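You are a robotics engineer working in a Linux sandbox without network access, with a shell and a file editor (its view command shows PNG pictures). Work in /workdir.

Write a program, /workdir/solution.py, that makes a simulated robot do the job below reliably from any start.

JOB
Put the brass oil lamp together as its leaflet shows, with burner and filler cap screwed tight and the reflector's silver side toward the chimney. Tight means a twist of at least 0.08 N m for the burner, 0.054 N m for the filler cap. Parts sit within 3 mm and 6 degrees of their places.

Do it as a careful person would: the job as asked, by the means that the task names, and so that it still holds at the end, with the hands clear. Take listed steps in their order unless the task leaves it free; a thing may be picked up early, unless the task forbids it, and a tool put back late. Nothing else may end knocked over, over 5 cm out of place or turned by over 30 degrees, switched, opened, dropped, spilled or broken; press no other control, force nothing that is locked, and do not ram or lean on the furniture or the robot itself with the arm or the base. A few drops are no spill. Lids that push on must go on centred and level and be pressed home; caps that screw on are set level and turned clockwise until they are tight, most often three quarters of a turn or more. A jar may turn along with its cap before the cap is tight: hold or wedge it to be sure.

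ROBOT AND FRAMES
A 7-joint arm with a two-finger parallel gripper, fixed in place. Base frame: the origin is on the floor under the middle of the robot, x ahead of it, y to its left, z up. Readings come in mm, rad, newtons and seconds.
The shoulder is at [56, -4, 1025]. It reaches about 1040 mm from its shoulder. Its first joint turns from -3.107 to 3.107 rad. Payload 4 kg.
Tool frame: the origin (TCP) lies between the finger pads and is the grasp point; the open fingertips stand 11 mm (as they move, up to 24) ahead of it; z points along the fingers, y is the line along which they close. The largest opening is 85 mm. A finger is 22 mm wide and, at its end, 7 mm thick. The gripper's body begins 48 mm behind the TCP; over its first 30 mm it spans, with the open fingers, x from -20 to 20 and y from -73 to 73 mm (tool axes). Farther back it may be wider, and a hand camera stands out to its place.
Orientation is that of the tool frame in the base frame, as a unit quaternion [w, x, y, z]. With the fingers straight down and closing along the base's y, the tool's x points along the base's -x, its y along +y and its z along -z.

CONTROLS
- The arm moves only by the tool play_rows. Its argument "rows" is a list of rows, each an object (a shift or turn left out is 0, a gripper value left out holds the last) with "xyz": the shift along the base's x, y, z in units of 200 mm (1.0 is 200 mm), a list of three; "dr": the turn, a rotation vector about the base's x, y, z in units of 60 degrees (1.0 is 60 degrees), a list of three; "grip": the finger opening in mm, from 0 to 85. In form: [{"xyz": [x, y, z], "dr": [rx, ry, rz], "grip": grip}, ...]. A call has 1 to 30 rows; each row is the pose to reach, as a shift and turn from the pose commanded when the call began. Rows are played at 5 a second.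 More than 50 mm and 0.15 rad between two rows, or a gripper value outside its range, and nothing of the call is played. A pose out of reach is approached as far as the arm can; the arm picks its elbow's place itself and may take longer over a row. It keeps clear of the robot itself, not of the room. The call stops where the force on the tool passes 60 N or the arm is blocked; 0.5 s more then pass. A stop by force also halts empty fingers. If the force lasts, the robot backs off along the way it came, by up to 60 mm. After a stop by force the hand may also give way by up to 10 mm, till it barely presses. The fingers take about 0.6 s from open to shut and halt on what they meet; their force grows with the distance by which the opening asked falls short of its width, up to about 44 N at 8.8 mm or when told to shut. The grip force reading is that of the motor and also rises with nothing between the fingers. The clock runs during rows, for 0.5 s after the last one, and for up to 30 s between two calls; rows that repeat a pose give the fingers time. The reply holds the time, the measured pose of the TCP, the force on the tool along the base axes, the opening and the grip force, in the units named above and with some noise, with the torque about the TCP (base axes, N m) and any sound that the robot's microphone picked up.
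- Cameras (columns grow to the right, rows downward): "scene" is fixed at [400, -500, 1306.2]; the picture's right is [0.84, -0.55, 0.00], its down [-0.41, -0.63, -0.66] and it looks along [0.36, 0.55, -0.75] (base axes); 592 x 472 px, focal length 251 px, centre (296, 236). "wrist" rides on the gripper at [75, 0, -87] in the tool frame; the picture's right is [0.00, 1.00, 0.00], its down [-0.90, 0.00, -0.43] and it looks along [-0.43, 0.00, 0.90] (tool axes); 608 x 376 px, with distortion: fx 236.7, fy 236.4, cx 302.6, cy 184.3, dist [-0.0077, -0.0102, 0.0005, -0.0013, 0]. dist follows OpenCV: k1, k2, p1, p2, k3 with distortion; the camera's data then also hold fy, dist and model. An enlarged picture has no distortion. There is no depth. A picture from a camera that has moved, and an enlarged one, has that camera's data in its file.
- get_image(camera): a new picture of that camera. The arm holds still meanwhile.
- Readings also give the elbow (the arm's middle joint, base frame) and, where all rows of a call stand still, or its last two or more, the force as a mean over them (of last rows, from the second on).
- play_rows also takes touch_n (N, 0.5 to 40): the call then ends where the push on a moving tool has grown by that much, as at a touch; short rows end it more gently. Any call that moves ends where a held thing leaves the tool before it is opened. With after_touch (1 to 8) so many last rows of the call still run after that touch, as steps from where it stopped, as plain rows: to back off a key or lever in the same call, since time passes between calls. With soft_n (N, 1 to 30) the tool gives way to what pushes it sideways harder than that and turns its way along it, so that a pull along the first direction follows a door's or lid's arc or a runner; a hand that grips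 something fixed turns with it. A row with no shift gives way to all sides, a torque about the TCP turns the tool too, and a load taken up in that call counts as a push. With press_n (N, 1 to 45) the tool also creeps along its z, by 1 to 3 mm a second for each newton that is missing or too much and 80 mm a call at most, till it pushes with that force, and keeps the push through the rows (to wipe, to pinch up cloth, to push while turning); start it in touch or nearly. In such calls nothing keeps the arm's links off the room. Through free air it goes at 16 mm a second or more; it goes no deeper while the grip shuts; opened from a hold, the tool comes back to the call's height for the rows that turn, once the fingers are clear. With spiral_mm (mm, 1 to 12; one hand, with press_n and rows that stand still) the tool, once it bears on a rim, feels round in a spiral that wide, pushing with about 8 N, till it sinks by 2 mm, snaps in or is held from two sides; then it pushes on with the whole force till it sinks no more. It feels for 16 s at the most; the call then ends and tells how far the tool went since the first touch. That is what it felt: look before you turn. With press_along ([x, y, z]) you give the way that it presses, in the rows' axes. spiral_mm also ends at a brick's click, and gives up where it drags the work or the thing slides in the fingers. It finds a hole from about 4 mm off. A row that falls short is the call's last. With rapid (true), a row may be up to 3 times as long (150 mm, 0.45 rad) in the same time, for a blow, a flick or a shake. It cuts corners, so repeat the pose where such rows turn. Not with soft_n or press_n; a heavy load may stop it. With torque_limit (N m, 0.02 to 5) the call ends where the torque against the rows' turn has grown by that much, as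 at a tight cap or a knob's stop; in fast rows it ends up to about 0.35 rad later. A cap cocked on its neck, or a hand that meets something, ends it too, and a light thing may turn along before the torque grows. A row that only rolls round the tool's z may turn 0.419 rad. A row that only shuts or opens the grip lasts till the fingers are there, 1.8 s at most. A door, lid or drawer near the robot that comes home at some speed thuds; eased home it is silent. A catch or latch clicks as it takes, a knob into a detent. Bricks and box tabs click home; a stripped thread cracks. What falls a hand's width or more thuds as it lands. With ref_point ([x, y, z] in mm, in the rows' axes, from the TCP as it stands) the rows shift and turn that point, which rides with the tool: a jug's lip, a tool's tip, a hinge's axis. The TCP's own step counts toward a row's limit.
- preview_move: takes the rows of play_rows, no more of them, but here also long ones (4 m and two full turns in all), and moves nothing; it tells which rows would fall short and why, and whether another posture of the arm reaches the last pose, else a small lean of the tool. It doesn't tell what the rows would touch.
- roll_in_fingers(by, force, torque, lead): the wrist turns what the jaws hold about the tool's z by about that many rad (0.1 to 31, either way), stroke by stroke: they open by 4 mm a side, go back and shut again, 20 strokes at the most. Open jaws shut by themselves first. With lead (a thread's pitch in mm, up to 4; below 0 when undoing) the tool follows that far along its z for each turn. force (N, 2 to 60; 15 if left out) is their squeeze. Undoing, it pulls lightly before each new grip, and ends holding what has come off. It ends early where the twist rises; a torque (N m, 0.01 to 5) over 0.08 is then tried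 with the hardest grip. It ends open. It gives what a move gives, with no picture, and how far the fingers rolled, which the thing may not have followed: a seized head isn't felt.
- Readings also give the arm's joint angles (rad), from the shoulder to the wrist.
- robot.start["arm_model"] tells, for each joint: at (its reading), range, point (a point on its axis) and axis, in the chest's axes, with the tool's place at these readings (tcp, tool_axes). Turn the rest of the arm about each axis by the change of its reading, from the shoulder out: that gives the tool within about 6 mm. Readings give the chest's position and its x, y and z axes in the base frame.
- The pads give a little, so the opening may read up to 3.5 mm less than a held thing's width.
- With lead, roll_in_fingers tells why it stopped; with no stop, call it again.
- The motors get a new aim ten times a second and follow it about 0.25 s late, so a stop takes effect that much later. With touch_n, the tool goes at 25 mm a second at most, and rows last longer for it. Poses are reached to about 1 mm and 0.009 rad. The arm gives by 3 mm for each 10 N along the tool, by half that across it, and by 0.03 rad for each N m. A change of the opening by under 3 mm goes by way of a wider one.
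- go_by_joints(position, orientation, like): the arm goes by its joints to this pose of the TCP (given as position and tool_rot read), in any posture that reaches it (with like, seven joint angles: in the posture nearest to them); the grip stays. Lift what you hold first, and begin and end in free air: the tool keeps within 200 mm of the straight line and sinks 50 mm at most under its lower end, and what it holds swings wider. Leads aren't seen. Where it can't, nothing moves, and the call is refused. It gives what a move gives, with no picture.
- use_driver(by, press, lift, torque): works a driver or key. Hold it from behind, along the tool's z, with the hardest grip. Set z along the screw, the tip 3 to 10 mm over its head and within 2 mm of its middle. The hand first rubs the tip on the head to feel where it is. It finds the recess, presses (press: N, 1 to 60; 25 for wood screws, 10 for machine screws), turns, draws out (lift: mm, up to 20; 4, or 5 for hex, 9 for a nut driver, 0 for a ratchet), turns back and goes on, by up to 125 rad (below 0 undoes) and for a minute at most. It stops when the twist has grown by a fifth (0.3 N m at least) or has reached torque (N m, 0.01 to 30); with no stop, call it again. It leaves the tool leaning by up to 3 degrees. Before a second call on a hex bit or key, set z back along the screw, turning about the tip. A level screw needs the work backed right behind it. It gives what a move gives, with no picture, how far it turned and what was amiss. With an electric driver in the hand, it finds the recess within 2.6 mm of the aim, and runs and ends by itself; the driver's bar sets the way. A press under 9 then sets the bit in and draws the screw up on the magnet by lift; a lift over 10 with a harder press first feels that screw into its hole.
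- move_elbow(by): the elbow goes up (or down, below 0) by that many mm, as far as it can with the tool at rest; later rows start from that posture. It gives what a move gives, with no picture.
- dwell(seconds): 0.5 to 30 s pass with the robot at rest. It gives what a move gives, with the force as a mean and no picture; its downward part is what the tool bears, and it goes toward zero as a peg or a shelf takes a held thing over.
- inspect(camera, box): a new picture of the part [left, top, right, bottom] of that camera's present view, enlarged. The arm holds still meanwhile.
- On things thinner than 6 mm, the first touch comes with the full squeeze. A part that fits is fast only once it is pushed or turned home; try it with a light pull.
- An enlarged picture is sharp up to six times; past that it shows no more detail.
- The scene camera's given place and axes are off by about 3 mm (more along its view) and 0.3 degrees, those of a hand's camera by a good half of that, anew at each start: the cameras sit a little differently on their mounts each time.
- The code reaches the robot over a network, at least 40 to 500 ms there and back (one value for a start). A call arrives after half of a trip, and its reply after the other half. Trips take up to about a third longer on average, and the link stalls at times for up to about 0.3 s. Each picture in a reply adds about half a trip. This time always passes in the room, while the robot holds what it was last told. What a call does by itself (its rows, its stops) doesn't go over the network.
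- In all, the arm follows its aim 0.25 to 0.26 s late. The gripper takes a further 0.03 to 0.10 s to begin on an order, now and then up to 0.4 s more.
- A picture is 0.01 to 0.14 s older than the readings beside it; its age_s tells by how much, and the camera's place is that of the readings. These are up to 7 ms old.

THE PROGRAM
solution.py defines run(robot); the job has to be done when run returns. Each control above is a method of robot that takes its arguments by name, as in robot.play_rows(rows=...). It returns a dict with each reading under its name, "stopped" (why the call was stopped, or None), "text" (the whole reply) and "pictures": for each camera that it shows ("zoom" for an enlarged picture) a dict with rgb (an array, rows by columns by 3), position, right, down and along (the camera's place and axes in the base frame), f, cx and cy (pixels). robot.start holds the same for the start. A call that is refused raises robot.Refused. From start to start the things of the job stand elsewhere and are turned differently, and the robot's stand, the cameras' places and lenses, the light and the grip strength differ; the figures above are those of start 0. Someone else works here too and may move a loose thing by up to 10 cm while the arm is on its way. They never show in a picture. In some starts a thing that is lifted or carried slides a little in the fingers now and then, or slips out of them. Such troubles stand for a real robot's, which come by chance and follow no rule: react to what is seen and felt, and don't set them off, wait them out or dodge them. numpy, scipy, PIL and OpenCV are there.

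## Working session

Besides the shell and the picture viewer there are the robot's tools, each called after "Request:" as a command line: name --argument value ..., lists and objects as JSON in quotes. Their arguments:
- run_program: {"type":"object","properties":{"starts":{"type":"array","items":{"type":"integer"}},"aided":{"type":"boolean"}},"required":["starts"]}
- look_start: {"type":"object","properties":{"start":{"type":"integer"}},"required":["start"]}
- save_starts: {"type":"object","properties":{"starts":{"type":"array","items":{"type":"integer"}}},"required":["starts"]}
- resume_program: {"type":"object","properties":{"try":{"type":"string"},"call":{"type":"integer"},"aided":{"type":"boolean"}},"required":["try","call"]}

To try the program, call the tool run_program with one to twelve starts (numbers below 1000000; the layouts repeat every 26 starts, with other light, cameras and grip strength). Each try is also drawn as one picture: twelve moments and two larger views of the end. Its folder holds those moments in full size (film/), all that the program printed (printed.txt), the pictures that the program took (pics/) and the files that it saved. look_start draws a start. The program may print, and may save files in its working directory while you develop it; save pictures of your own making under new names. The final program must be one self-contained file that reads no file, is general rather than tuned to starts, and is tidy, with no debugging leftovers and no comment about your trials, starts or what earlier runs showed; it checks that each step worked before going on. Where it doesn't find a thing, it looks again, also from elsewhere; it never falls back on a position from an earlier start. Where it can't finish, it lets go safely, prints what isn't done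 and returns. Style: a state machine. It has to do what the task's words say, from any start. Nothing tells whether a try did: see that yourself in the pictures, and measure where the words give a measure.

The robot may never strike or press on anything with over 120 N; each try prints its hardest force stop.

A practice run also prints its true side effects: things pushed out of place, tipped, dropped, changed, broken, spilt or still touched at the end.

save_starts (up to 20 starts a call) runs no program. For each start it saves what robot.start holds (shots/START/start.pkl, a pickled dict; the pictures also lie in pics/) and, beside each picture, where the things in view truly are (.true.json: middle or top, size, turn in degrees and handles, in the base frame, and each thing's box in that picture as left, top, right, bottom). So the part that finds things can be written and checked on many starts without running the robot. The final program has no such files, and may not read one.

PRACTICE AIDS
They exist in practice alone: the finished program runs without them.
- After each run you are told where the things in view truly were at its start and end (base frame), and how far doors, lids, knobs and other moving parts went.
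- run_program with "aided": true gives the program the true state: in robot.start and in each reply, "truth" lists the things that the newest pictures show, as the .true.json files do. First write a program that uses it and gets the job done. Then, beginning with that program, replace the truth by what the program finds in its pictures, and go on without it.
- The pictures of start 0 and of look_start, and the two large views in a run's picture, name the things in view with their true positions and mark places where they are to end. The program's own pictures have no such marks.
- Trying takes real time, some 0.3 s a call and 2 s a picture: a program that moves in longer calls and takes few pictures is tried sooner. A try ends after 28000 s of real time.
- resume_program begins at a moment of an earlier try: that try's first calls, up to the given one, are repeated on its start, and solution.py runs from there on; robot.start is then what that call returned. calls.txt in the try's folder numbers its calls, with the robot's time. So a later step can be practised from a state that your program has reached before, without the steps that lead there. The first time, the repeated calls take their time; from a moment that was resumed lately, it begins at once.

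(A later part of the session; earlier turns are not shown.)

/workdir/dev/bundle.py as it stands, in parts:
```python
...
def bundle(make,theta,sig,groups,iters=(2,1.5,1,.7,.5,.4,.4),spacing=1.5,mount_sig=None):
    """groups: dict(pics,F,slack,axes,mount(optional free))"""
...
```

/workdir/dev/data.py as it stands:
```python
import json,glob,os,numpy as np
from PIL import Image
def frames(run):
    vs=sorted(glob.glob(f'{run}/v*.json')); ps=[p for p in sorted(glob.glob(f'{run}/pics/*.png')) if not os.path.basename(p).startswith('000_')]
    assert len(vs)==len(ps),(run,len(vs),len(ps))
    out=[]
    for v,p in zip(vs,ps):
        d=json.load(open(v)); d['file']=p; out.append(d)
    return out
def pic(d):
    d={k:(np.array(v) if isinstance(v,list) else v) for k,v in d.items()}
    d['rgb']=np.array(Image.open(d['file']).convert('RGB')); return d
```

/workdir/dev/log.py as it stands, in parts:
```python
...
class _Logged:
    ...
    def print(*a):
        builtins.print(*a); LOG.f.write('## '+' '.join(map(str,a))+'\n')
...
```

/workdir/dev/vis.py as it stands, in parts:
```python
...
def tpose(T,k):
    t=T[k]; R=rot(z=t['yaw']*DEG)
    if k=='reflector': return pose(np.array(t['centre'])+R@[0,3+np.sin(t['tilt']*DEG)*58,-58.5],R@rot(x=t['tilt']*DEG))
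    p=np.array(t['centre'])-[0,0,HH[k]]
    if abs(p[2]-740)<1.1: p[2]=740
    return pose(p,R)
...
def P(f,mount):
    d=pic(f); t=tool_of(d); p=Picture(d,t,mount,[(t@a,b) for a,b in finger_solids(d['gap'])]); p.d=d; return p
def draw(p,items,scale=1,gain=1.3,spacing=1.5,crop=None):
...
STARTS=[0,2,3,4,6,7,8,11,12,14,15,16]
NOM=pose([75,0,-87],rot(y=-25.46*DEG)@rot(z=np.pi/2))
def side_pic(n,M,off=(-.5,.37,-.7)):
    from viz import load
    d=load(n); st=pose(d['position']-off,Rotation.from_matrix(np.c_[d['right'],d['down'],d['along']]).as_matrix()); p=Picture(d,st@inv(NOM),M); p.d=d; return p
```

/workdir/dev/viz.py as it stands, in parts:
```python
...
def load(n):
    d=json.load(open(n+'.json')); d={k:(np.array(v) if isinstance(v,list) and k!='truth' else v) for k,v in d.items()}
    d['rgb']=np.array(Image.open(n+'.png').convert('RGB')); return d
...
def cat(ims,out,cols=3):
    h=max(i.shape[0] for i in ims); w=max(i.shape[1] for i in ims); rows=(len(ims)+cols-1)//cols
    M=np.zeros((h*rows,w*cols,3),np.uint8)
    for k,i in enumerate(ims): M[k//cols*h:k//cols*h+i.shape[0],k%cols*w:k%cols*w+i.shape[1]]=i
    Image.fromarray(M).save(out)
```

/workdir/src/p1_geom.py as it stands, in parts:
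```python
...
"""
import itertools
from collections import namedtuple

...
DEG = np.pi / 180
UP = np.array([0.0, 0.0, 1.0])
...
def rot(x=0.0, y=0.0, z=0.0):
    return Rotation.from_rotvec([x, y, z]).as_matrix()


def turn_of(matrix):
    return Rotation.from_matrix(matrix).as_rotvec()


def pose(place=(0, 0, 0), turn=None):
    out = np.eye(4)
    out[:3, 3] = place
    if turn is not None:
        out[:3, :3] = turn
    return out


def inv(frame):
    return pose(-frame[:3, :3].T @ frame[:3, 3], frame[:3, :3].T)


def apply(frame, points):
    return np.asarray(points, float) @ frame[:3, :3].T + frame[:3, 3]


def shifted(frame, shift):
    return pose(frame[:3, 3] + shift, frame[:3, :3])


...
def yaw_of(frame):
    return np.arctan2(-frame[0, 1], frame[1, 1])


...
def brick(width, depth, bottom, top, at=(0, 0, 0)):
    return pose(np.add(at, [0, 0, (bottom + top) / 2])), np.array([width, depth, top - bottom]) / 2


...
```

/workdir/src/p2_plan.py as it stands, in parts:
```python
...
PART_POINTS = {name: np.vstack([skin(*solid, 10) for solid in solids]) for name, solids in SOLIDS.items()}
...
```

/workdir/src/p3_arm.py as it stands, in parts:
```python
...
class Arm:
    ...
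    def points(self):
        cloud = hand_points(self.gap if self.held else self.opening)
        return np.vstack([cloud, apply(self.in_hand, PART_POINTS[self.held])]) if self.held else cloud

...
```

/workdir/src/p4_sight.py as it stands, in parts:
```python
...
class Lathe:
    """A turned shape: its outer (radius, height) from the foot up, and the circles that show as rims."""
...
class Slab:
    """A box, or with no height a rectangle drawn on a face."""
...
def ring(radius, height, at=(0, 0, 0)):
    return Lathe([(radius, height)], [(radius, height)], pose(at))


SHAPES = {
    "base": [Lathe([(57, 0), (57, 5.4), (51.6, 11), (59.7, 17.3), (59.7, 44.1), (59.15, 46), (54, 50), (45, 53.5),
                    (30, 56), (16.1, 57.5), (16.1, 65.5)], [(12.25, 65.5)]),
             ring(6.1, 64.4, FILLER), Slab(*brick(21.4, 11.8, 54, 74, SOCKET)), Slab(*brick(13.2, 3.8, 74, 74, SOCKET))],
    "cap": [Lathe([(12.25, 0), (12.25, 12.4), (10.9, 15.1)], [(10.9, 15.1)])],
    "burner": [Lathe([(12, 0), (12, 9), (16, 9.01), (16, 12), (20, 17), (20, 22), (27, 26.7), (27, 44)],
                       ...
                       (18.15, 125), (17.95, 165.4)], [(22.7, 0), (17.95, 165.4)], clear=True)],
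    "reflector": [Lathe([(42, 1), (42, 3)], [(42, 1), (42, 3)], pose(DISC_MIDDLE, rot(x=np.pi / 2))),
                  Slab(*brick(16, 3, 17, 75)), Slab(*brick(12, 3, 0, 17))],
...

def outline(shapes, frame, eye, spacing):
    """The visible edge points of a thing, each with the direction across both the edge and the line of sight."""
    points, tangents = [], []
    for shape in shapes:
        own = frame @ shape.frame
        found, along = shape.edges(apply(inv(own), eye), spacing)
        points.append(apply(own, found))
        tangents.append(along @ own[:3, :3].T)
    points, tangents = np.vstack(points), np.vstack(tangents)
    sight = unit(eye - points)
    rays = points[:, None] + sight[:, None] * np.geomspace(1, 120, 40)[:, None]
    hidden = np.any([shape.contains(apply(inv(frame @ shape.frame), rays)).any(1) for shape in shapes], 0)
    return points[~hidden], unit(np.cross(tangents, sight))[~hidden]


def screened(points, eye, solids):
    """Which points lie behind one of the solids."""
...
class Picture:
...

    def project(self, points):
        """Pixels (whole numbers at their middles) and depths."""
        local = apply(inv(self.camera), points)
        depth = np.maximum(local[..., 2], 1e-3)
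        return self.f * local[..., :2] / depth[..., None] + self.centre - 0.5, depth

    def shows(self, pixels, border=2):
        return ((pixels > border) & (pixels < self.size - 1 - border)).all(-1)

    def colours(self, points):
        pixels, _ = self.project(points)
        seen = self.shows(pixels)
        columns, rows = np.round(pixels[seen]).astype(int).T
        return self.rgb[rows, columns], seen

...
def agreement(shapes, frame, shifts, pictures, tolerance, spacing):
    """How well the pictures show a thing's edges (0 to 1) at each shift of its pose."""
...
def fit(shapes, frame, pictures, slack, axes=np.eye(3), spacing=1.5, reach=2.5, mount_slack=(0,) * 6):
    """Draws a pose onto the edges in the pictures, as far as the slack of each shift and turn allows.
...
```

View /workdir/m.png

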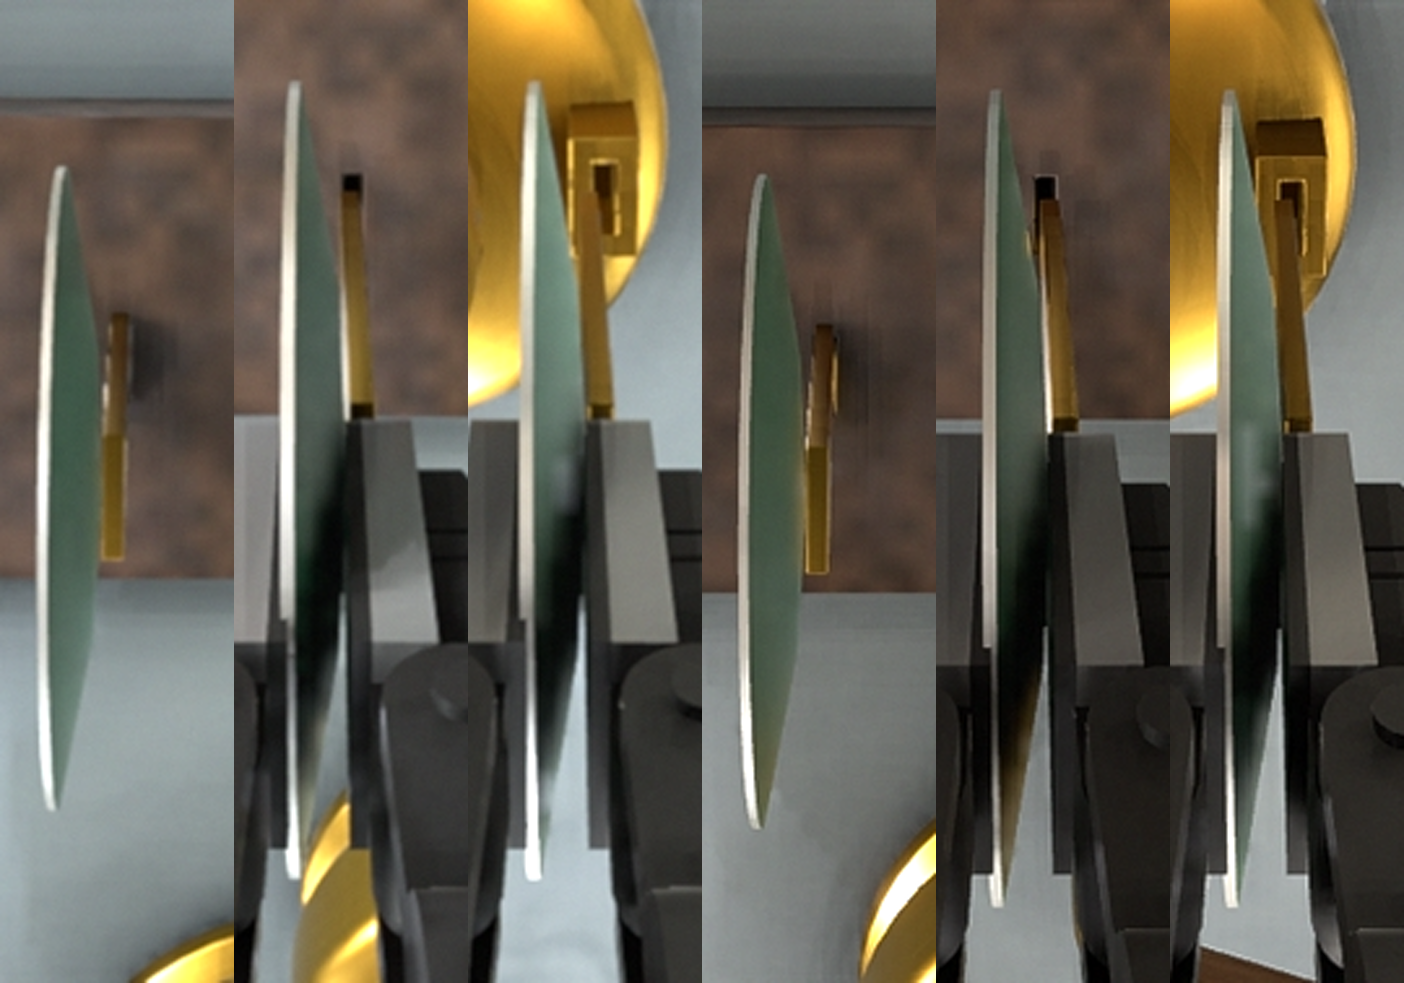

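```bash
cd /workdir && cat > dev/c9.py <<'E'
from bundle import *
import pickle
M=pickle.load(open('dev/mounts.pkl','rb'))
def mk(t): return [Lathe([(6,t['a0']),(20,t['a1']),(32,t['a2']),(t['r'],t['a3']),(t['r'],t['a4'])],[(t['r'],t['a3']),(t['r'],t['a4'])],pose([0,0,t['zc']],rot(x=np.pi/2))),Slab(*brick(t['w'],t['d'],t['z0'],t['z1']))]
th=dict(a0=1.5,a1=2.7,a2=4.8,a3=7.2,a4=8.8,r=42,zc=75,w=16,d=2.6,z0=17,z1=76)
groups=[]
for s in STARTS:
    fs=frames(f'runs/017_start{s}')
    for f in fs:
        if f['kind']!='zoom' or not f['tag'].endswith(' reflector'): continue
        p=P(f,M[s]); T=tpose(f['truth'],'reflector'); w=f['tag'].split()[0]
        if w in('look','grip'): T[2,3]=745
        if w not in('look','grip','lift','over'): continue
        ps=[p]
        if w=='look':
            ps+=[q for q in (P(g,M[s]) for g in fs if g['tag']=='survey') if q.shows(q.project(T[:3,3])[0],20)]
            if s==0: ps+=[side_pic('runs/006_start0/'+n,M[s]) for n in('s_reflector','t_reflector')]+[side_pic('runs/004_start0/'+n,M[s]) for n in('refl_back','refl_top')]
        best=max(((agreement(mk(th),F,np.array([T[:3,1]*y for y in np.arange(-3,3.1,.25)]),ps[:1],.3,2),F) for a in np.arange(-2,2.1,.5) for F in [T@pose([0,0,75],rot(x=a*DEG))@pose([0,0,-75])]),key=lambda x:x[0].max())
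        F=shifted(best[1],T[:3,1]*(-3+.25*best[0].argmax()))
        groups.append(dict(pics=ps,F=F,T=T,slack=[2,2,.1 if w in('look','grip') else .5,.03,.01,.02],axes=T[:3,:3],w=w,s=s))
th=bundle(mk,th,{},groups,spacing=2,iters=(1,.8,.6,.5,.4,.4))
for w in('look','grip','lift','over'):
    e=np.array([np.r_[(inv(g['T'])@g['F'])[:3,3],turn_of(g['F'][:3,:3].T@rot(z=yaw_of(g['T'])))/-DEG] for g in groups if g['w']==w]); print(' ',w,e.mean(0),e.std(0))
for g in groups:
    if g['w']=='lift':
        h=inv(g['pics'][0].tool)@g['F']; print(g['s'],h[:3,3],apply(h,[0,0,100]),h[1,1].round(2),g['pics'][0].d['gap'])
cat([cv2.resize(draw(g['pics'][0],[(mk(th),g['F'])],2.2,crop=25,spacing=2),None,fx=1,fy=1) for g in groups[28:32]+groups[36:40]],'m.png',8)
def mb(t): return [Slab(*brick(t['w'],t['l'],0,t['h'])),ring(t['r1'],t['h'],(0,t['y1'],0))]
groups=[]
for s in STARTS[1:]:
    fs=frames(f'runs/017_start{s}'); T=tpose(fs[4]['truth'],'block'); W=tpose(fs[4]['truth'],'wick'); R=tpose(fs[4]['truth'],'reflector')
    ps=[q for q in (P(g,M[s]) for g in fs if g['tag'] in('survey','look reflector') and g['kind']=='zoom') if q.shows(q.project(T[:3,3])[0],20)]
    groups.append(dict(pics=ps,F=T,slack=[1,1,0,0,0,.02],W=W,R=R))
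bundle(mb,dict(w=80,l=180,h=22,r1=12.5,y1=-60),{},groups,spacing=3)
print(np.mean([(inv(g['F'])@g['W'])[:3,3] for g in groups],0),np.mean([(inv(g['F'])@g['R'])[:3,3] for g in groups],0))
E
python dev/c9.py
```

```text
res 0.144
a0=1.38(0.04) a1=2.38(0.03) a2=4.82(0.03) a3=6.61(0.02) a4=7.76(0.02) r=41.96(0.02) zc=75.39(0.06) w=16.67(0.12) d=2.64(0.02) z0=16.82(0.13) z1=76.26(0.19)
  look [ 0.12 -0.45  0.03  1.43 -0.11 -0.01] [0.37 0.44 0.06 0.25 0.22 0.23]
  grip [-0.08 -0.47  0.01 -0.33  0.02  0.02] [0.23 0.78 0.02 0.31 0.04 0.21]
  lift [-0.02 -0.08 -0.01 -0.21  0.05  0.1 ] [0.24 0.81 0.05 0.51 0.06 0.24]
  over [ 0.02 -0.61 -0.02 -0.35 -0.01 -0.04] [0.29 0.64 0.1  0.34 0.04 0.29]
0 [  0.17   4.58 105.16] [0.24 4.56 5.16] 1.0 6.1
2 [  0.76   4.26 114.59] [-0.06  4.52 14.59] 1.0 5.9
3 [  1.03   2.57 105.2 ] [0.86 5.25 5.24] 1.0 5.7
4 [  0.47  -4.94 104.79] [ 0.71 -5.    4.79] -1.0 6.1
6 [ -1.24   4.61 104.67] [-1.13  4.75  4.67] 1.0 5.9
7 [ -0.21   4.01 105.74] [0.1  4.82 5.74] 1.0 5.9
8 [ -0.83   4.57 103.71] [-0.79  4.91  3.71] 1.0 6.0
11 [ -0.03   4.37 105.07] [0.09 4.88 5.07] 1.0 6.1
12 [ -0.28   3.94 105.77] [-0.67  4.36  5.77] 1.0 6.0
14 [ -0.12   4.3  104.28] [0.23 4.7  4.28] 1.0 6.1
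15 [ -0.97   5.   105.38] [-0.27  4.26  5.39] 1.0 6.0
16 [  0.31   4.68 104.66] [-0.42  4.75  4.66] 1.0 6.3
res 0.267
w=79.83(0.03) l=179.68(0.06) h=22.09(0.05) r1=12.71(0.04) y1=-60.34(0.06)
[0.16 5.02 3.5 ] [ 0.2  60.43  4.5 ]
```

View /workdir/m.png

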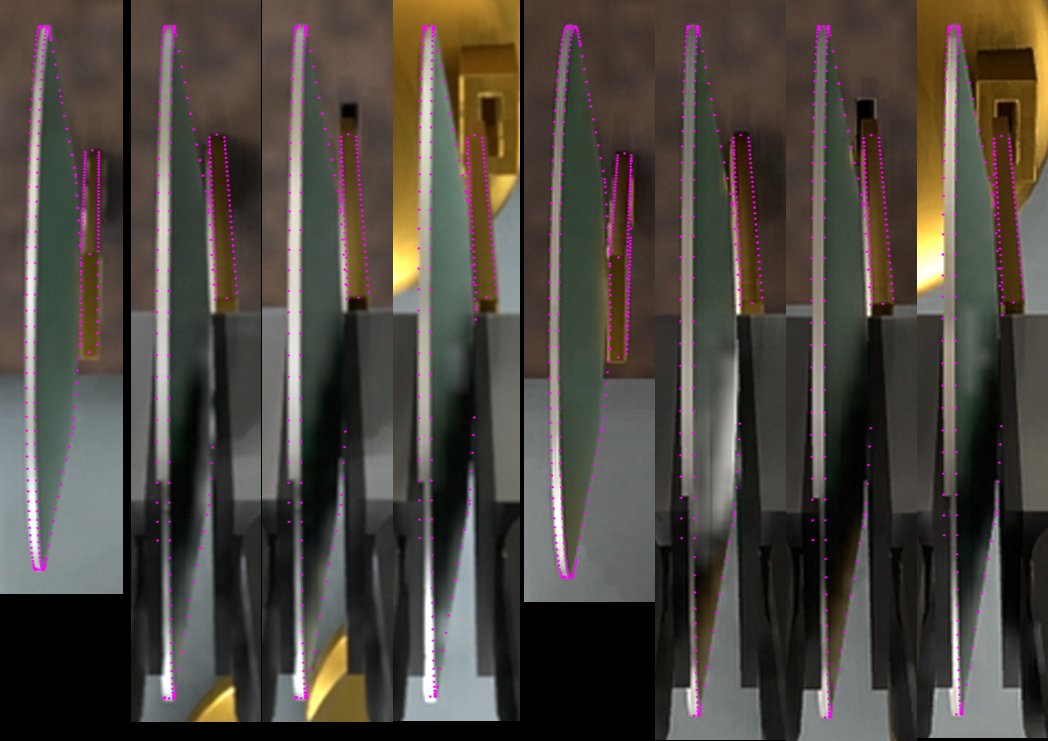

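```bash
cd /workdir && python - <<'E'
s=open('src/p4_sight.py').read()
a=s.index('    "reflector": [Lathe'); b=s.index('}\n\n\ndef outline')
s=s[:a]+'''    "reflector": [Lathe([(6, 1.4), (20, 2.4), (32, 4.8), (42, 6.6), (42, 7.75)], [(42, 6.6), (42, 7.75)],
                        pose([0, 0, 75.4], rot(x=np.pi / 2))),
                  Slab(*brick(16.7, 2.65, 17, 76.3)), Slab(*brick(12, 2.65, 0, 17))],
    "block": [Slab(*brick(80, 180, 0, 22)), ring(12.7, 22, (0, -60.3, 0))],
'''+s[b:]
open('src/p4_sight.py','w').write(s)
E
cat > dev/c10.py <<'E'
from vis import *
import re
for s in STARTS:
    fs=frames(f'runs/017_start{s}'); M=NOM.copy(); ps=[P(f,M) for f in fs if f['tag']=='base']; B=tpose(ps[-1].d['truth'],'base')
    F=fit(SHAPES['base'],B,ps,[3,3,9,0,0,.05],reach=4,mount_slack=[2,2,3,.004,.004,.004]);F=fit(SHAPES['base'],F,ps,[3,3,9,0,0,.05],reach=1.5,mount_slack=[2,2,3,.004,.004,.004])
    print(round(F[2,3]-740,1),end=' ')
rows=[]
for s in STARTS:
    prev=None; pd=None
    for l in open(f'runs/017_start{s}/log.txt'):
        m=re.match(r"\d+ play_rows \{(.*?)'n': (\d+), 'g': ([\d.]+), 'd': (\[.*?\])\} t[\d.]+ p(\[.*?\])",l)
        if not m: continue
        d=np.array(eval(m[4])); p=np.array(eval(m[5]))
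        if prev is not None and not m[1] and 'stopped' not in l:
            b=np.arctan2(p[1],p[0]-56); R=rot(z=-b); rows.append(np.r_[R@d,R@(p-prev-d),R@pd,int(m[2])])
        prev=p; pd=d if abs(d).max()>0 else pd
rows=np.array(rows); print()
sm=rows[(abs(rows[:,:3]).max(1)<2.5)&(abs(rows[:,:3]).max(1)>0)&(rows[:,9]==2)]
for k in range(3):
    c=np.linalg.lstsq(np.c_[sm[:,k],np.sign(sm[:,k])-np.sign(sm[:,6+k])],sm[:,3+k],rcond=None)[0]; print('small',k,len(sm),'sd',sm[:,3+k].std().round(2),c,(sm[:,3+k]-np.c_[sm[:,k],np.sign(sm[:,k])-np.sign(sm[:,6+k])]@c).std().round(2))
dn=rows[(abs(rows[:,:2]).max(1)==0)&(rows[:,2]<-6)&(rows[:,2]>-10)]; print('down8',len(dn),dn[:,3:6].mean(0),dn[:,3:6].std(0),[np.corrcoef(np.sign(dn[:,6+k]),dn[:,3+k])[0,1].round(2) for k in range(3)])
z=rows[(abs(rows[:,:3]).max(1)==0)&(rows[:,9]==2)]; print('zero',len(z),np.median(abs(z[:,3:6]),0))
E
python dev/c10.py
```

```text
0.2 -1.6 1.0 1.8 -0.1 0.1 0.9 1.7 -0.4 -0.7 -0.3 0.5 Traceback (most recent call last):
  File "/workdir/dev/c10.py", line 15, in <module>
    b=np.arctan2(p[1],p[0]-56); R=rot(z=-b); rows.append(np.r_[R@d,R@(p-prev-d),R@pd,int(m[2])])
                                                                                ~^~~
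ValueError: matmul: Input operand 1 does not have enough dimensions (has 0, gufunc core with signature (n?,k),(k,m?)->(n?,m?) requires 1)
```

```bash
cd /workdir && sed -i 's/prev=None; pd=None/prev=None; pd=np.zeros(3)/' dev/c10.py && python dev/c10.py
```

```text
0.2 -1.6 1.0 1.8 -0.1 0.1 0.9 1.7 -0.4 -0.7 -0.3 0.5 
small 0 482 sd 0.47 [ 0.29 -0.08] 0.45
small 1 482 sd 0.55 [ 0.23 -0.01] 0.52
small 2 482 sd 0.59 [-0.    0.06] 0.59
down8 71 [-0.03  0.03  0.12] [0.55 0.6  0.52] [np.float64(0.19), np.float64(0.25), np.float64(0.11)]
zero 312 [0.1 0.1 0.2]
```

```bash
cd /workdir && cat > dev/c11.py <<'E'
from vis import *
import re
for s in (11,3):
    c=None; out=[]
    for l in list(open(f'runs/017_start{s}/log.txt'))[:110]:
        m=re.match(r"(\d+) play_rows \{(.*?)'n': (\d+), 'g': ([\d.]+), 'd': (\[.*?\])\} t[\d.]+ p(\[.*?\])",l)
        if not m: continue
        d=np.array(eval(m[5])); p=np.array(eval(m[6]))
        if c is None or m[2] or 'stopped' in l: c=p.copy(); out.append('|'); continue
        c=c+d; e=p-c; out.append(f"{np.linalg.norm(d):.0f}:({e[0]:.1f},{e[1]:.1f},{e[2]:.1f})")
    print(' '.join(out)); print()
E
python dev/c11.py; grep -n "arm follows\|reached to" -r start0 | head -3
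```

```text
| 23:(-0.2,0.6,-0.9) 364:(0.6,1.1,1.3) 119:(-1.2,0.1,0.0) 1:(-0.7,1.2,0.1) 180:(-0.2,-0.4,1.5) 182:(0.1,1.5,0.0) 2:(0.1,0.5,0.7) 181:(-0.2,-0.3,-1.0) 263:(0.0,-1.9,0.1) 143:(2.4,-1.0,-1.4) 75:(0.1,0.7,1.2) 51:(0.5,-0.0,1.6) 31:(-0.1,-0.4,0.2) 9:(-0.1,0.1,-0.4) 22:(0.3,-0.2,0.6) 51:(0.8,-0.2,-0.1) 0:(0.9,-0.3,0.3) 218:(-0.6,0.5,0.7) 37:(1.0,-0.2,0.7) 62:(-0.1,0.1,1.0) 1:(0.8,0.2,0.8) 1:(0.6,1.1,1.5) 1:(0.1,0.8,1.1) 1:(0.3,-0.0,1.0) 1:(-0.7,0.2,0.5) 8:(0.3,-0.9,0.8) 0:(0.2,-0.9,0.8) 25:(0.7,-0.1,0.5) 64:(-0.8,0.1,0.8) 240:(0.1,-0.0,-1.0) 13:(-0.5,0.2,-1.2) 1:(-0.3,0.2,-0.5) | | 4:(0.8,0.8,0.1) | | 4:(-0.1,0.0,-4.0) 0:(-0.1,0.1,-6.1) 14:(-0.6,0.1,-6.9) 0:(0.0,-0.7,-5.7) 12:(-0.1,-0.5,-6.2) 0:(-0.4,-1.0,-5.5) | | 4:(0.0,0.1,-4.0) 0:(0.0,0.1,-4.0) 14:(2.2,1.4,-4.8) 0:(0.3,1.1,-5.6) 12:(0.2,0.8,-3.8) 2:(0.3,0.6,-2.1) 2:(0.7,0.6,-0.7) 1:(0.9,0.6,1.0) 2:(1.2,0.5,2.7) 2:(1.6,0.4,4.4) 0:(2.2,-0.1,2.1) | | 0:(0.4,0.8,-0.1) 50:(-0.2,0.3,0.1) 0:(-0.2,0.4,0.1) 262:(1.0,0.8,0.7) 13:(1.9,1.9,0.6) 62:(0.5,1.4,-1.1) 2:(0.2,1.4,-0.7) 8:(0.2,1.5,-0.7) 0:(0.5,1.4,-1.0) 25:(-0.6,0.9,0.2) 80:(-0.9,0.8,-0.1) 214:(0.7,0.5,0.2)

| 38:(0.2,0.5,0.7) 107:(0.6,-0.1,1.1) 49:(0.0,-0.6,0.9) 181:(0.7,-1.2,1.1) 181:(0.5,0.1,0.4) 179:(0.4,-0.2,2.3) 234:(-0.1,-1.8,1.0) 143:(-0.2,0.2,0.8) 78:(0.1,0.4,0.4) 49:(-0.2,-0.7,1.3) 31:(1.0,-0.4,0.8) 8:(0.5,-0.5,1.2) 22:(0.4,-0.2,1.4) 52:(-0.6,-0.2,1.1) 0:(-0.5,-0.2,1.4) 35:(-0.1,-0.2,1.7) 152:(-1.7,0.8,1.6) 167:(0.3,0.0,1.0) 71:(-0.2,0.0,1.8) 63:(-0.2,-0.7,0.8) 1:(0.1,-0.2,1.5) 1:(0.4,-0.5,1.3) 8:(-0.1,-0.6,1.2) 0:(-0.0,-0.5,1.4) 25:(0.4,0.9,1.7) 175:(-0.1,-0.7,1.1) 224:(-0.0,-0.6,0.9) 94:(-0.1,-0.5,0.3) 124:(0.8,0.9,1.2) 2:(0.8,0.5,0.9) | | | 4:(0.0,0.0,-4.0) 0:(0.1,-0.1,-3.9) 14:(0.6,-0.8,-4.9) 0:(0.3,-1.5,-5.8) 12:(-0.2,-0.9,-5.4) 1:(-0.5,-1.3,-5.3)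 1:(-0.8,-1.7,-5.0) 1:(-0.4,-1.6,-5.7) 0:(-0.4,-1.8,-5.8) | | 4:(0.0,0.0,-3.9) 0:(0.0,-0.3,-5.8) 14:(0.2,-1.1,-5.4) 0:(0.7,-0.2,-6.1) 12:(-0.2,0.1,-5.9) 1:(0.7,-0.7,-5.6) 1:(0.7,-0.2,-5.5) 1:(0.8,0.3,-6.3) 1:(0.8,-0.6,-6.1) 1:(-0.1,-0.6,-5.9) 0:(0.1,-0.4,-5.8) | 0:(0.0,0.0,0.1) 50:(-1.0,0.4,0.5) 0:(-1.1,0.3,0.3) 86:(-0.5,-0.6,-0.3) 16:(-0.9,-0.4,0.1) 62:(-0.5,-1.1,0.0) 1:(-0.4,-0.5,-0.7) 1:(0.0,-0.5,0.1) 9:(0.1,-0.2,-0.4) 0:(0.0,-0.5,0.6) 25:(-0.2,0.3,-0.3) 82:(0.9,-0.1,0.1) 120:(0.0,-0.5,-0.6) 34:(-0.7,0.2,-0.2) 1:(-0.6,0.6,-0.9) |
```

```bash
cd /workdir && for s in 3 4 6 7 8 11 12 14 15 16; do echo -n "$s: "; grep "torque_limit" runs/017_start$s/log.txt | sed -E 's/.*F(\[[^]]*\]) Tz([^ ]*) gap([^ ]*) gf([^ ]*) ?(..stopped in row [0-9]+)?.*/Tz\2 \5|/' | sed 's/..stopped in row/STOP/' | tr '\n' ' '; grep -m1 -o "gf[1-9][0-9.]*" runs/017_start$s/log.txt; done; sed -n 62,92p runs/017_start4/log.txt | cut -c1-250 | sed 's/play_rows//'
```

```text
3: Tz0.01 | Tz0.03 | Tz0.01 | Tz0.02 | Tz-0.09 STOP 26| Tz-0.01 | Tz-0.02 | Tz0.02 | Tz-0.01 | Tz0.03 | Tz-0.01 | Tz-0.12 STOP 15| gf33.7
4: Tz0.02 | Tz-0.02 | Tz0.04 STOP 3| Tz0.03 | Tz0.01 | Tz0.0 | Tz0.03 | Tz0.02 | Tz0.03 | Tz-0.17 STOP 15| gf21.9
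6: Tz-0.03 | Tz0.03 | Tz0.02 | Tz0.01 | Tz0.02 STOP 2| gf24.7
7: Tz0.0 | Tz0.0 | Tz0.0 | Tz0.03 | Tz-0.05 STOP 26| gf41.8
8: Tz0.05 | Tz0.04 | Tz0.01 | Tz0.0 | Tz-0.01 STOP 23| Tz-0.04 | Tz0.0 | Tz0.01 | Tz-0.02 | Tz-0.04 | Tz-0.01 | Tz-0.12 STOP 16| gf28.9
11: Tz0.03 | Tz-0.02 | Tz0.03 | Tz-0.05 | Tz0.07 | Tz0.04 STOP 3| Tz0.05 | Tz0.04 | Tz0.03 | Tz-0.01 | Tz0.01 | Tz0.01 | Tz-0.13 STOP 15| gf32.0
12: Tz0.01 | Tz0.02 | Tz0.01 | Tz0.02 | Tz-0.06 STOP 26| Tz0.04 | Tz0.03 | Tz0.0 | Tz0.02 | Tz0.0 | Tz0.03 | Tz-0.04 STOP 15| gf42.0
14: Tz0.03 | Tz-0.01 | Tz-0.02 | Tz0.01 | Tz-0.05 STOP 27| Tz0.04 | Tz0.0 | Tz0.05 | Tz0.02 | Tz0.01 | Tz-0.02 | Tz-0.09 STOP 15| gf42.0
15: Tz0.01 | Tz0.01 | Tz0.02 | Tz-0.02 | Tz0.05 STOP 28| Tz-0.03 | Tz-0.01 | Tz0.0 | Tz-0.04 | Tz0.0 | Tz0.02 | Tz-0.11 STOP 15| gf26.6
16: Tz0.01 | Tz0.02 | Tz0.0 | Tz-0.05 | Tz-0.02 STOP 28| Tz0.03 | Tz0.01 | Tz0.03 | Tz0.01 | Tz0.01 | Tz0.01 | Tz-0.11 STOP 15| gf23.0
      truth cap [631.0, -88.0, 806.0] y-134.0 t0
## spiral -0.8999999999999773
52  {'n': 2, 'g': 0.0, 'd': [0.0, 0.0, 4.0]} t92.5 p[630.2, -85.3, 822.7] F[0.3, -6.1, 3.5] Tz0.01 gap23.7 gf22.2 
      truth base [666.0, -63.0, 777.0] y12.0 t0
      truth cap [629.0, -84.0, 806.0] y-134.0 t0
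53 inspect {} tNone pNone FNone TzNone gapNone gfNone 
## SLID cap down [ 0.9  0.  -3.8] 0
54  {'press_n': 8, 'torque_limit': 0.2, 'n': 28, 'g': 0.0, 'd': [0.0, 0.0, 0.0]} t98.9 p[629.6, -81.5, 821.2] F[-3.6, -0.4, 8.2] Tz0.02 gap23.7 gf21.8 
55  {'press_n': 8, 'torque_limit': 0.2, 'n': 5, 'g': 0.0, 'd': [0.0, 0.0, 0.0]} t100.5 p[630.6, -82.2, 821.2] F[-1.1, -0.3, 8.3] Tz-0.02 gap23.7 gf21.7 
56  {'n': 2, 'g': 0.0, 'd': [0.0, 0.0, 4.0]} t101.6 p[630.6, -82.2, 821.2] F[1.3, -1.7, 2.5] Tz0.01 gap23.7 gf21.4 
57  {'n': 2, 'g': 33.3, 'd': [0.0, 0.0, 0.0]} t102.9 p[629.6, -81.2, 819.9] F[0.0, -0.6, -0.3] Tz-0.02 gap33.3 gf0.0 
58  {'n': 2, 'g': 33.3, 'd': [0.0, 0.0, 14.0]} t103.9 p[629.6, -80.4, 834.9] F[-0.6, -0.7, 0.3] Tz0.03 gap33.3 gf0.0 
59  {'n': 13, 'g': 33.3, 'd': [0.0, 0.0, 0.0]} t108.8 p[629.1, -81.4, 834.4] F[0.0, 0.1, -0.3] Tz-0.01 gap33.3 gf0.1 
60  {'n': 2, 'g': 33.3, 'd': [1.5, -0.8, -13.2]} t109.8 p[630.4, -80.5, 823.5] F[-0.4, 1.2, 5.0] Tz-0.01 gap33.3 gf0.0 
61  {'n': 2, 'g': 33.3, 'd': [0.2, -1.7, -2.3]} t110.9 p[631.3, -80.1, 823.1] F[-3.0, 1.6, 6.4] Tz0.05 gap33.8 gf0.1 
62  {'n': 2, 'g': 33.3, 'd': [-0.7, -2.1, -1.9]} t111.9 p[630.6, -80.9, 823.2] F[-3.5, 3.4, 10.3] Tz0.15 gap33.8 gf0.5 
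63  {'n': 2, 'g': 33.3, 'd': [0.0, -1.3, -2.0]} t113.0 p[630.9, -80.7, 823.3] F[-5.5, 6.3, 13.1] Tz0.12 gap34.1 gf1.5 
64  {'n': 2, 'g': 33.3, 'd': [-0.3, -1.5, -2.1]} t114.1 p[631.3, -80.7, 823.2] F[-4.5, 7.8, 15.9] Tz0.17 gap34.3 gf2.3 
65  {'n': 2, 'g': 33.3, 'd': [-0.7, -1.5, -2.0]} t115.1 p[630.9, -81.1, 823.1] F[-5.4, 8.9, 18.7] Tz0.29 gap34.3 gf2.0 
66  {'n': 2, 'g': 0.0, 'd': [0.0, 0.0, 0.0]} t116.4 p[631.6, -86.8, 819.2] F[0.1, 2.6, 12.2] Tz0.04 gap23.6 gf22.3 
67  {'press_n': 8, 'torque_limit': 0.2, 'n': 28, 'g': 0.0, 'd': [0.0, 0.0, 0.0]} t117.6 p[631.2, -87.1, 819.3] F[-0.5, 0.0, 1.7] Tz0.04 gap23.6 gf22.0 ['stopped in row 3: the torque grew by the amount asked; the commanded pose is now the mea
## stroke 1 -4.2000000000000455
68  {'n': 2, 'g': 36.3, 'd': [0.0, 0.0, 0.0]} t118.8 p[630.7, -87.7, 818.7] F[-1.1, -1.5, -1.1] Tz0.0 gap35.5 gf0.1 
      truth base [670.0, -63.0, 777.0] y13.0 t0
      truth cap [634.0, -83.0, 805.0] y-30.0 t0
69  {'n': 3, 'g': 36.3, 'd': [0.0, 0.0, 50.0]} t120.1 p[630.7, -87.6, 868.2] F[0.3, -0.1, -0.2] Tz0.03 gap36.1 gf0.0 
70 inspect {} tNone pNone FNone TzNone gapNone gfNone 
## burner lean 0.0 clear 16.066666666666713
71  {'n': 2, 'g': 72.0, 'd': [0.0, 0.0, 0.0]} t121.9 p[630.7, -87.7, 868.1] F[-0.1, 0.5, 0.8] Tz0.02 gap71.9 gf0.1 
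72  {'n': 16, 'g': 72.0, 'd': [-101.0, 7.0, 0.0]} t125.8 p[531.9, -80.5, 869.0] F[-0.1, -0.5, 0.0] Tz-0.01 gap71.9 gf0.1 
73  {'n': 16, 'g': 72.0, 'd': [-38.9, -94.5, -0.9]} t129.6 p[491.8, -174.5, 868.6] F[-0.3, -1.0, -0.3] Tz-0.03 gap71.9 gf0.0 
```

```bash
cd /workdir && python - <<'E'
s=open('src/p4_sight.py').read()
s=s.replace('''    def project(self, points):''','''    def past(self, solids):
        """The same picture, with more solids in the way."""
        other = copy.copy(self)
        other.screens = self.screens + list(solids)
        return other

    def project(self, points):''')
open('src/p4_sight.py','w').write(s)
s=open('src/p1_geom.py').read()
s=s.replace("import itertools\n","import copy\nimport itertools\n")
open('src/p1_geom.py','w').write(s)
E
cat > src/p5_find.py <<'E'


# ----------------------------------------------------------------------------- finding things

ROUND = ("cap", "burner", "wick", "dome", "chimney")
SPACING = {"base": 4.0, "block": 6.0, "cap": 1.5, "burner": 2.5, "wick": 1.2, "dome": 1.8, "reflector": 3.0, "chimney": 4.0}


def grid(reach, step, axes=((1, 0, 0), (0, 1, 0))):
    line = np.arange(-round(reach / step), round(reach / step) + 1) * step
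    return np.array(list(itertools.product(line, repeat=len(axes)))) @ np.array(axes, float)


def turned(frame, turn, about=(0, 0, 0)):
    """A pose turned by a rotation vector about one of its own points."""
    pivot = apply(frame, about)
    return pose(pivot, rot(*turn)) @ shifted(frame, -pivot)


def middle_of(name):
    return (PART_POINTS[name].min(0) + PART_POINTS[name].max(0)) / 2


def best_match(shapes, frames, shifts, pictures, tolerance, spacing):
    scores = np.array([agreement(shapes, frame, shifts, pictures, tolerance, spacing) for frame in frames])
    which, shift = np.unravel_index(scores.argmax(), scores.shape)
    return shifted(frames[which], shifts[shift])


def is_brass(tint):
    return tint[..., 1] - tint[..., 2] > 0.55


def is_dark_wood(tint):
    return (tint[..., 0] - tint[..., 1] > 0.12) & (tint[..., 1] < -0.25) & ~is_brass(tint)


def is_grey(tint):
    return np.ptp(tint, axis=-1) < 0.3


def is_green(tint):
    return tint[..., 1] - tint[..., 0] > 0.12


COLOUR = {"base": is_brass, "cap": is_brass, "burner": is_brass, "block": is_dark_wood, "dome": is_grey, "chimney": is_grey}


def tint_of(rgb, ground):
    """Colours as logarithms, relative to the table's."""
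    return np.log((rgb + 4) / (ground + 4))


def share(test, points, pictures, ground):
    """The share of the points in view whose colour passes a test."""
    passed = np.concatenate([test(tint_of(picture.colours(points[~screened(points, picture.eye, picture.screens)])[0], ground))
                             for picture in pictures])
    return passed.mean() if len(passed) else 0.0


def likeness(name, shapes, frame, pictures, ground):
    """How well edges and colour bear out a pose, from 0 to 1."""
    score = agreement(shapes, frame, np.zeros((1, 3)), pictures, 0.6, SPACING[name] / 2)[0]
    if name in COLOUR:
        inner = middle_of(name) + 0.7 * (PART_POINTS[name] - middle_of(name))
        score *= min(1.0, share(COLOUR[name], apply(frame, inner), pictures, ground) / 0.6)
    return score


def refine(name, shapes, frame, pictures, reach, swing=8 * DEG):
    """The pose of a resting thing, from a guess that is up to `reach` and `swing` off."""
    symmetric = name in ROUND and abs(frame[2, 2]) > 0.98
    yaws = [0] if symmetric else np.linspace(-swing, swing, 2 * int(np.ceil(swing / (3 * DEG))) + 1)
    step = max(1.0, reach / 12)
    frames = [turned(frame, yaw * UP, middle_of(name)) for yaw in yaws]
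    frame = best_match(shapes, frames, grid(reach, step), pictures, step, SPACING[name])
    rock = 0.02 if name in ("wick", "reflector") or 0.98 > abs(frame[2, 2]) else 0
    slack = [2, 2, 10 * rock, rock, rock, 0 if symmetric else 0.05]
    return fit(shapes, frame, pictures, slack, spacing=SPACING[name] / 2, reach=1.5 * step)


def hunt(name, shapes, rests, low, high, pictures, step, keep=5):
    """The likeliest poses of a thing within a rectangle of the table, one of `rests` moved there."""
    cell = step * 2 * round((150 if name == "block" else 50) / step)
    shifts = grid(cell / 2, step)
    found = []
    for centre in itertools.product(*(np.arange(a + cell / 2, b + cell / 2, cell) for a, b in zip(low, high))):
        for rest in rests:
            frame = shifted(rest, [*(centre - apply(rest, middle_of(name))[:2]), 0])
            scores = agreement(shapes, frame, shifts, pictures, 0.6 * step, SPACING[name] * 1.3)
            side = int(np.sqrt(len(shifts)))
            peaks = np.flatnonzero(ndimage.maximum_filter(scores.reshape(side, side), 7).ravel() == scores)
            found += [(scores[k], shifted(frame, shifts[k])) for k in peaks[np.argsort(-scores[peaks])[:3]]]
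    return [frame for _, frame in sorted(found, key=lambda pair: -pair[0])]
E
cat > dev/d1.py <<'E'
from vis import *
import time
for s in [int(a) for a in sys.argv[1:]]:
    fs=frames(f'runs/017_start{s}'); ps=[P(f,NOM) for f in fs if f['tag']=='survey']; T=fs[4]['truth']; ground=np.median(np.vstack([p.colours(grid(120,8)+[660,-150,740])[0] for p in ps]),0); line=f'{s:2d}'
    for k in('base','block','burner','chimney','dome','cap'):
        t=time.time(); S=SHAPES[k][:1] if k=='base' else SHAPES[k]; rests=[pose([0,0,740],rot(z=a*DEG)) for a in (range(0,360,8) if k=='block' else [0])]
        c=hunt(k,S,rests,(350,-560),(860,300),ps,6 if k=='block' else 3); good=bad=0; rank=-1; seen=[]
        for F in c[:200]:
            if any(np.linalg.norm(F[:3,3]-x)<10 for x in seen): continue
            seen.append(F[:3,3]); F=refine(k,S,F,ps,4,6*DEG); l=likeness(k,S,F,ps,ground); e=np.linalg.norm((F-tpose(T,k))[:2,3])
            if e<5:
                if rank<0: rank=len(seen)-1
                good=max(good,l)
            elif e>25 and l>bad: bad=l; bp=F[:2,3]
            if len(seen)>7: break
        near=min(T,key=lambda j:np.linalg.norm(np.array(T[j]['centre'][:2])-bp))
        line+=f' | {k} r{rank} {good:.2f}/{bad:.2f}{near[:3] if bad>.3 else ""} {time.time()-t:.0f}s'
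    print(line,flush=True)
E
(python dev/d1.py 0 2 3 4 6 7 > /tmp/a.txt 2>&1 & python dev/d1.py 8 11 12 14 15 16 > /tmp/b.txt 2>&1; wait); cat /tmp/a.txt /tmp/b.txt
```

```text
Traceback (most recent call last):
  File "/workdir/dev/d1.py", line 16, in <module>
    near=min(T,key=lambda j:np.linalg.norm(np.array(T[j]['centre'][:2])-bp))
  File "/workdir/dev/d1.py", line 16, in <lambda>
    near=min(T,key=lambda j:np.linalg.norm(np.array(T[j]['centre'][:2])-bp))
                                                                        ^^
NameError: name 'bp' is not defined. Did you mean: 'np'?
Traceback (most recent call last):
  File "/workdir/dev/d1.py", line 16, in <module>
    near=min(T,key=lambda j:np.linalg.norm(np.array(T[j]['centre'][:2])-bp))
  File "/workdir/dev/d1.py", line 16, in <lambda>
    near=min(T,key=lambda j:np.linalg.norm(np.array(T[j]['centre'][:2])-bp))
                                                                        ^^
NameError: name 'bp' is not defined. Did you mean: 'np'?
```

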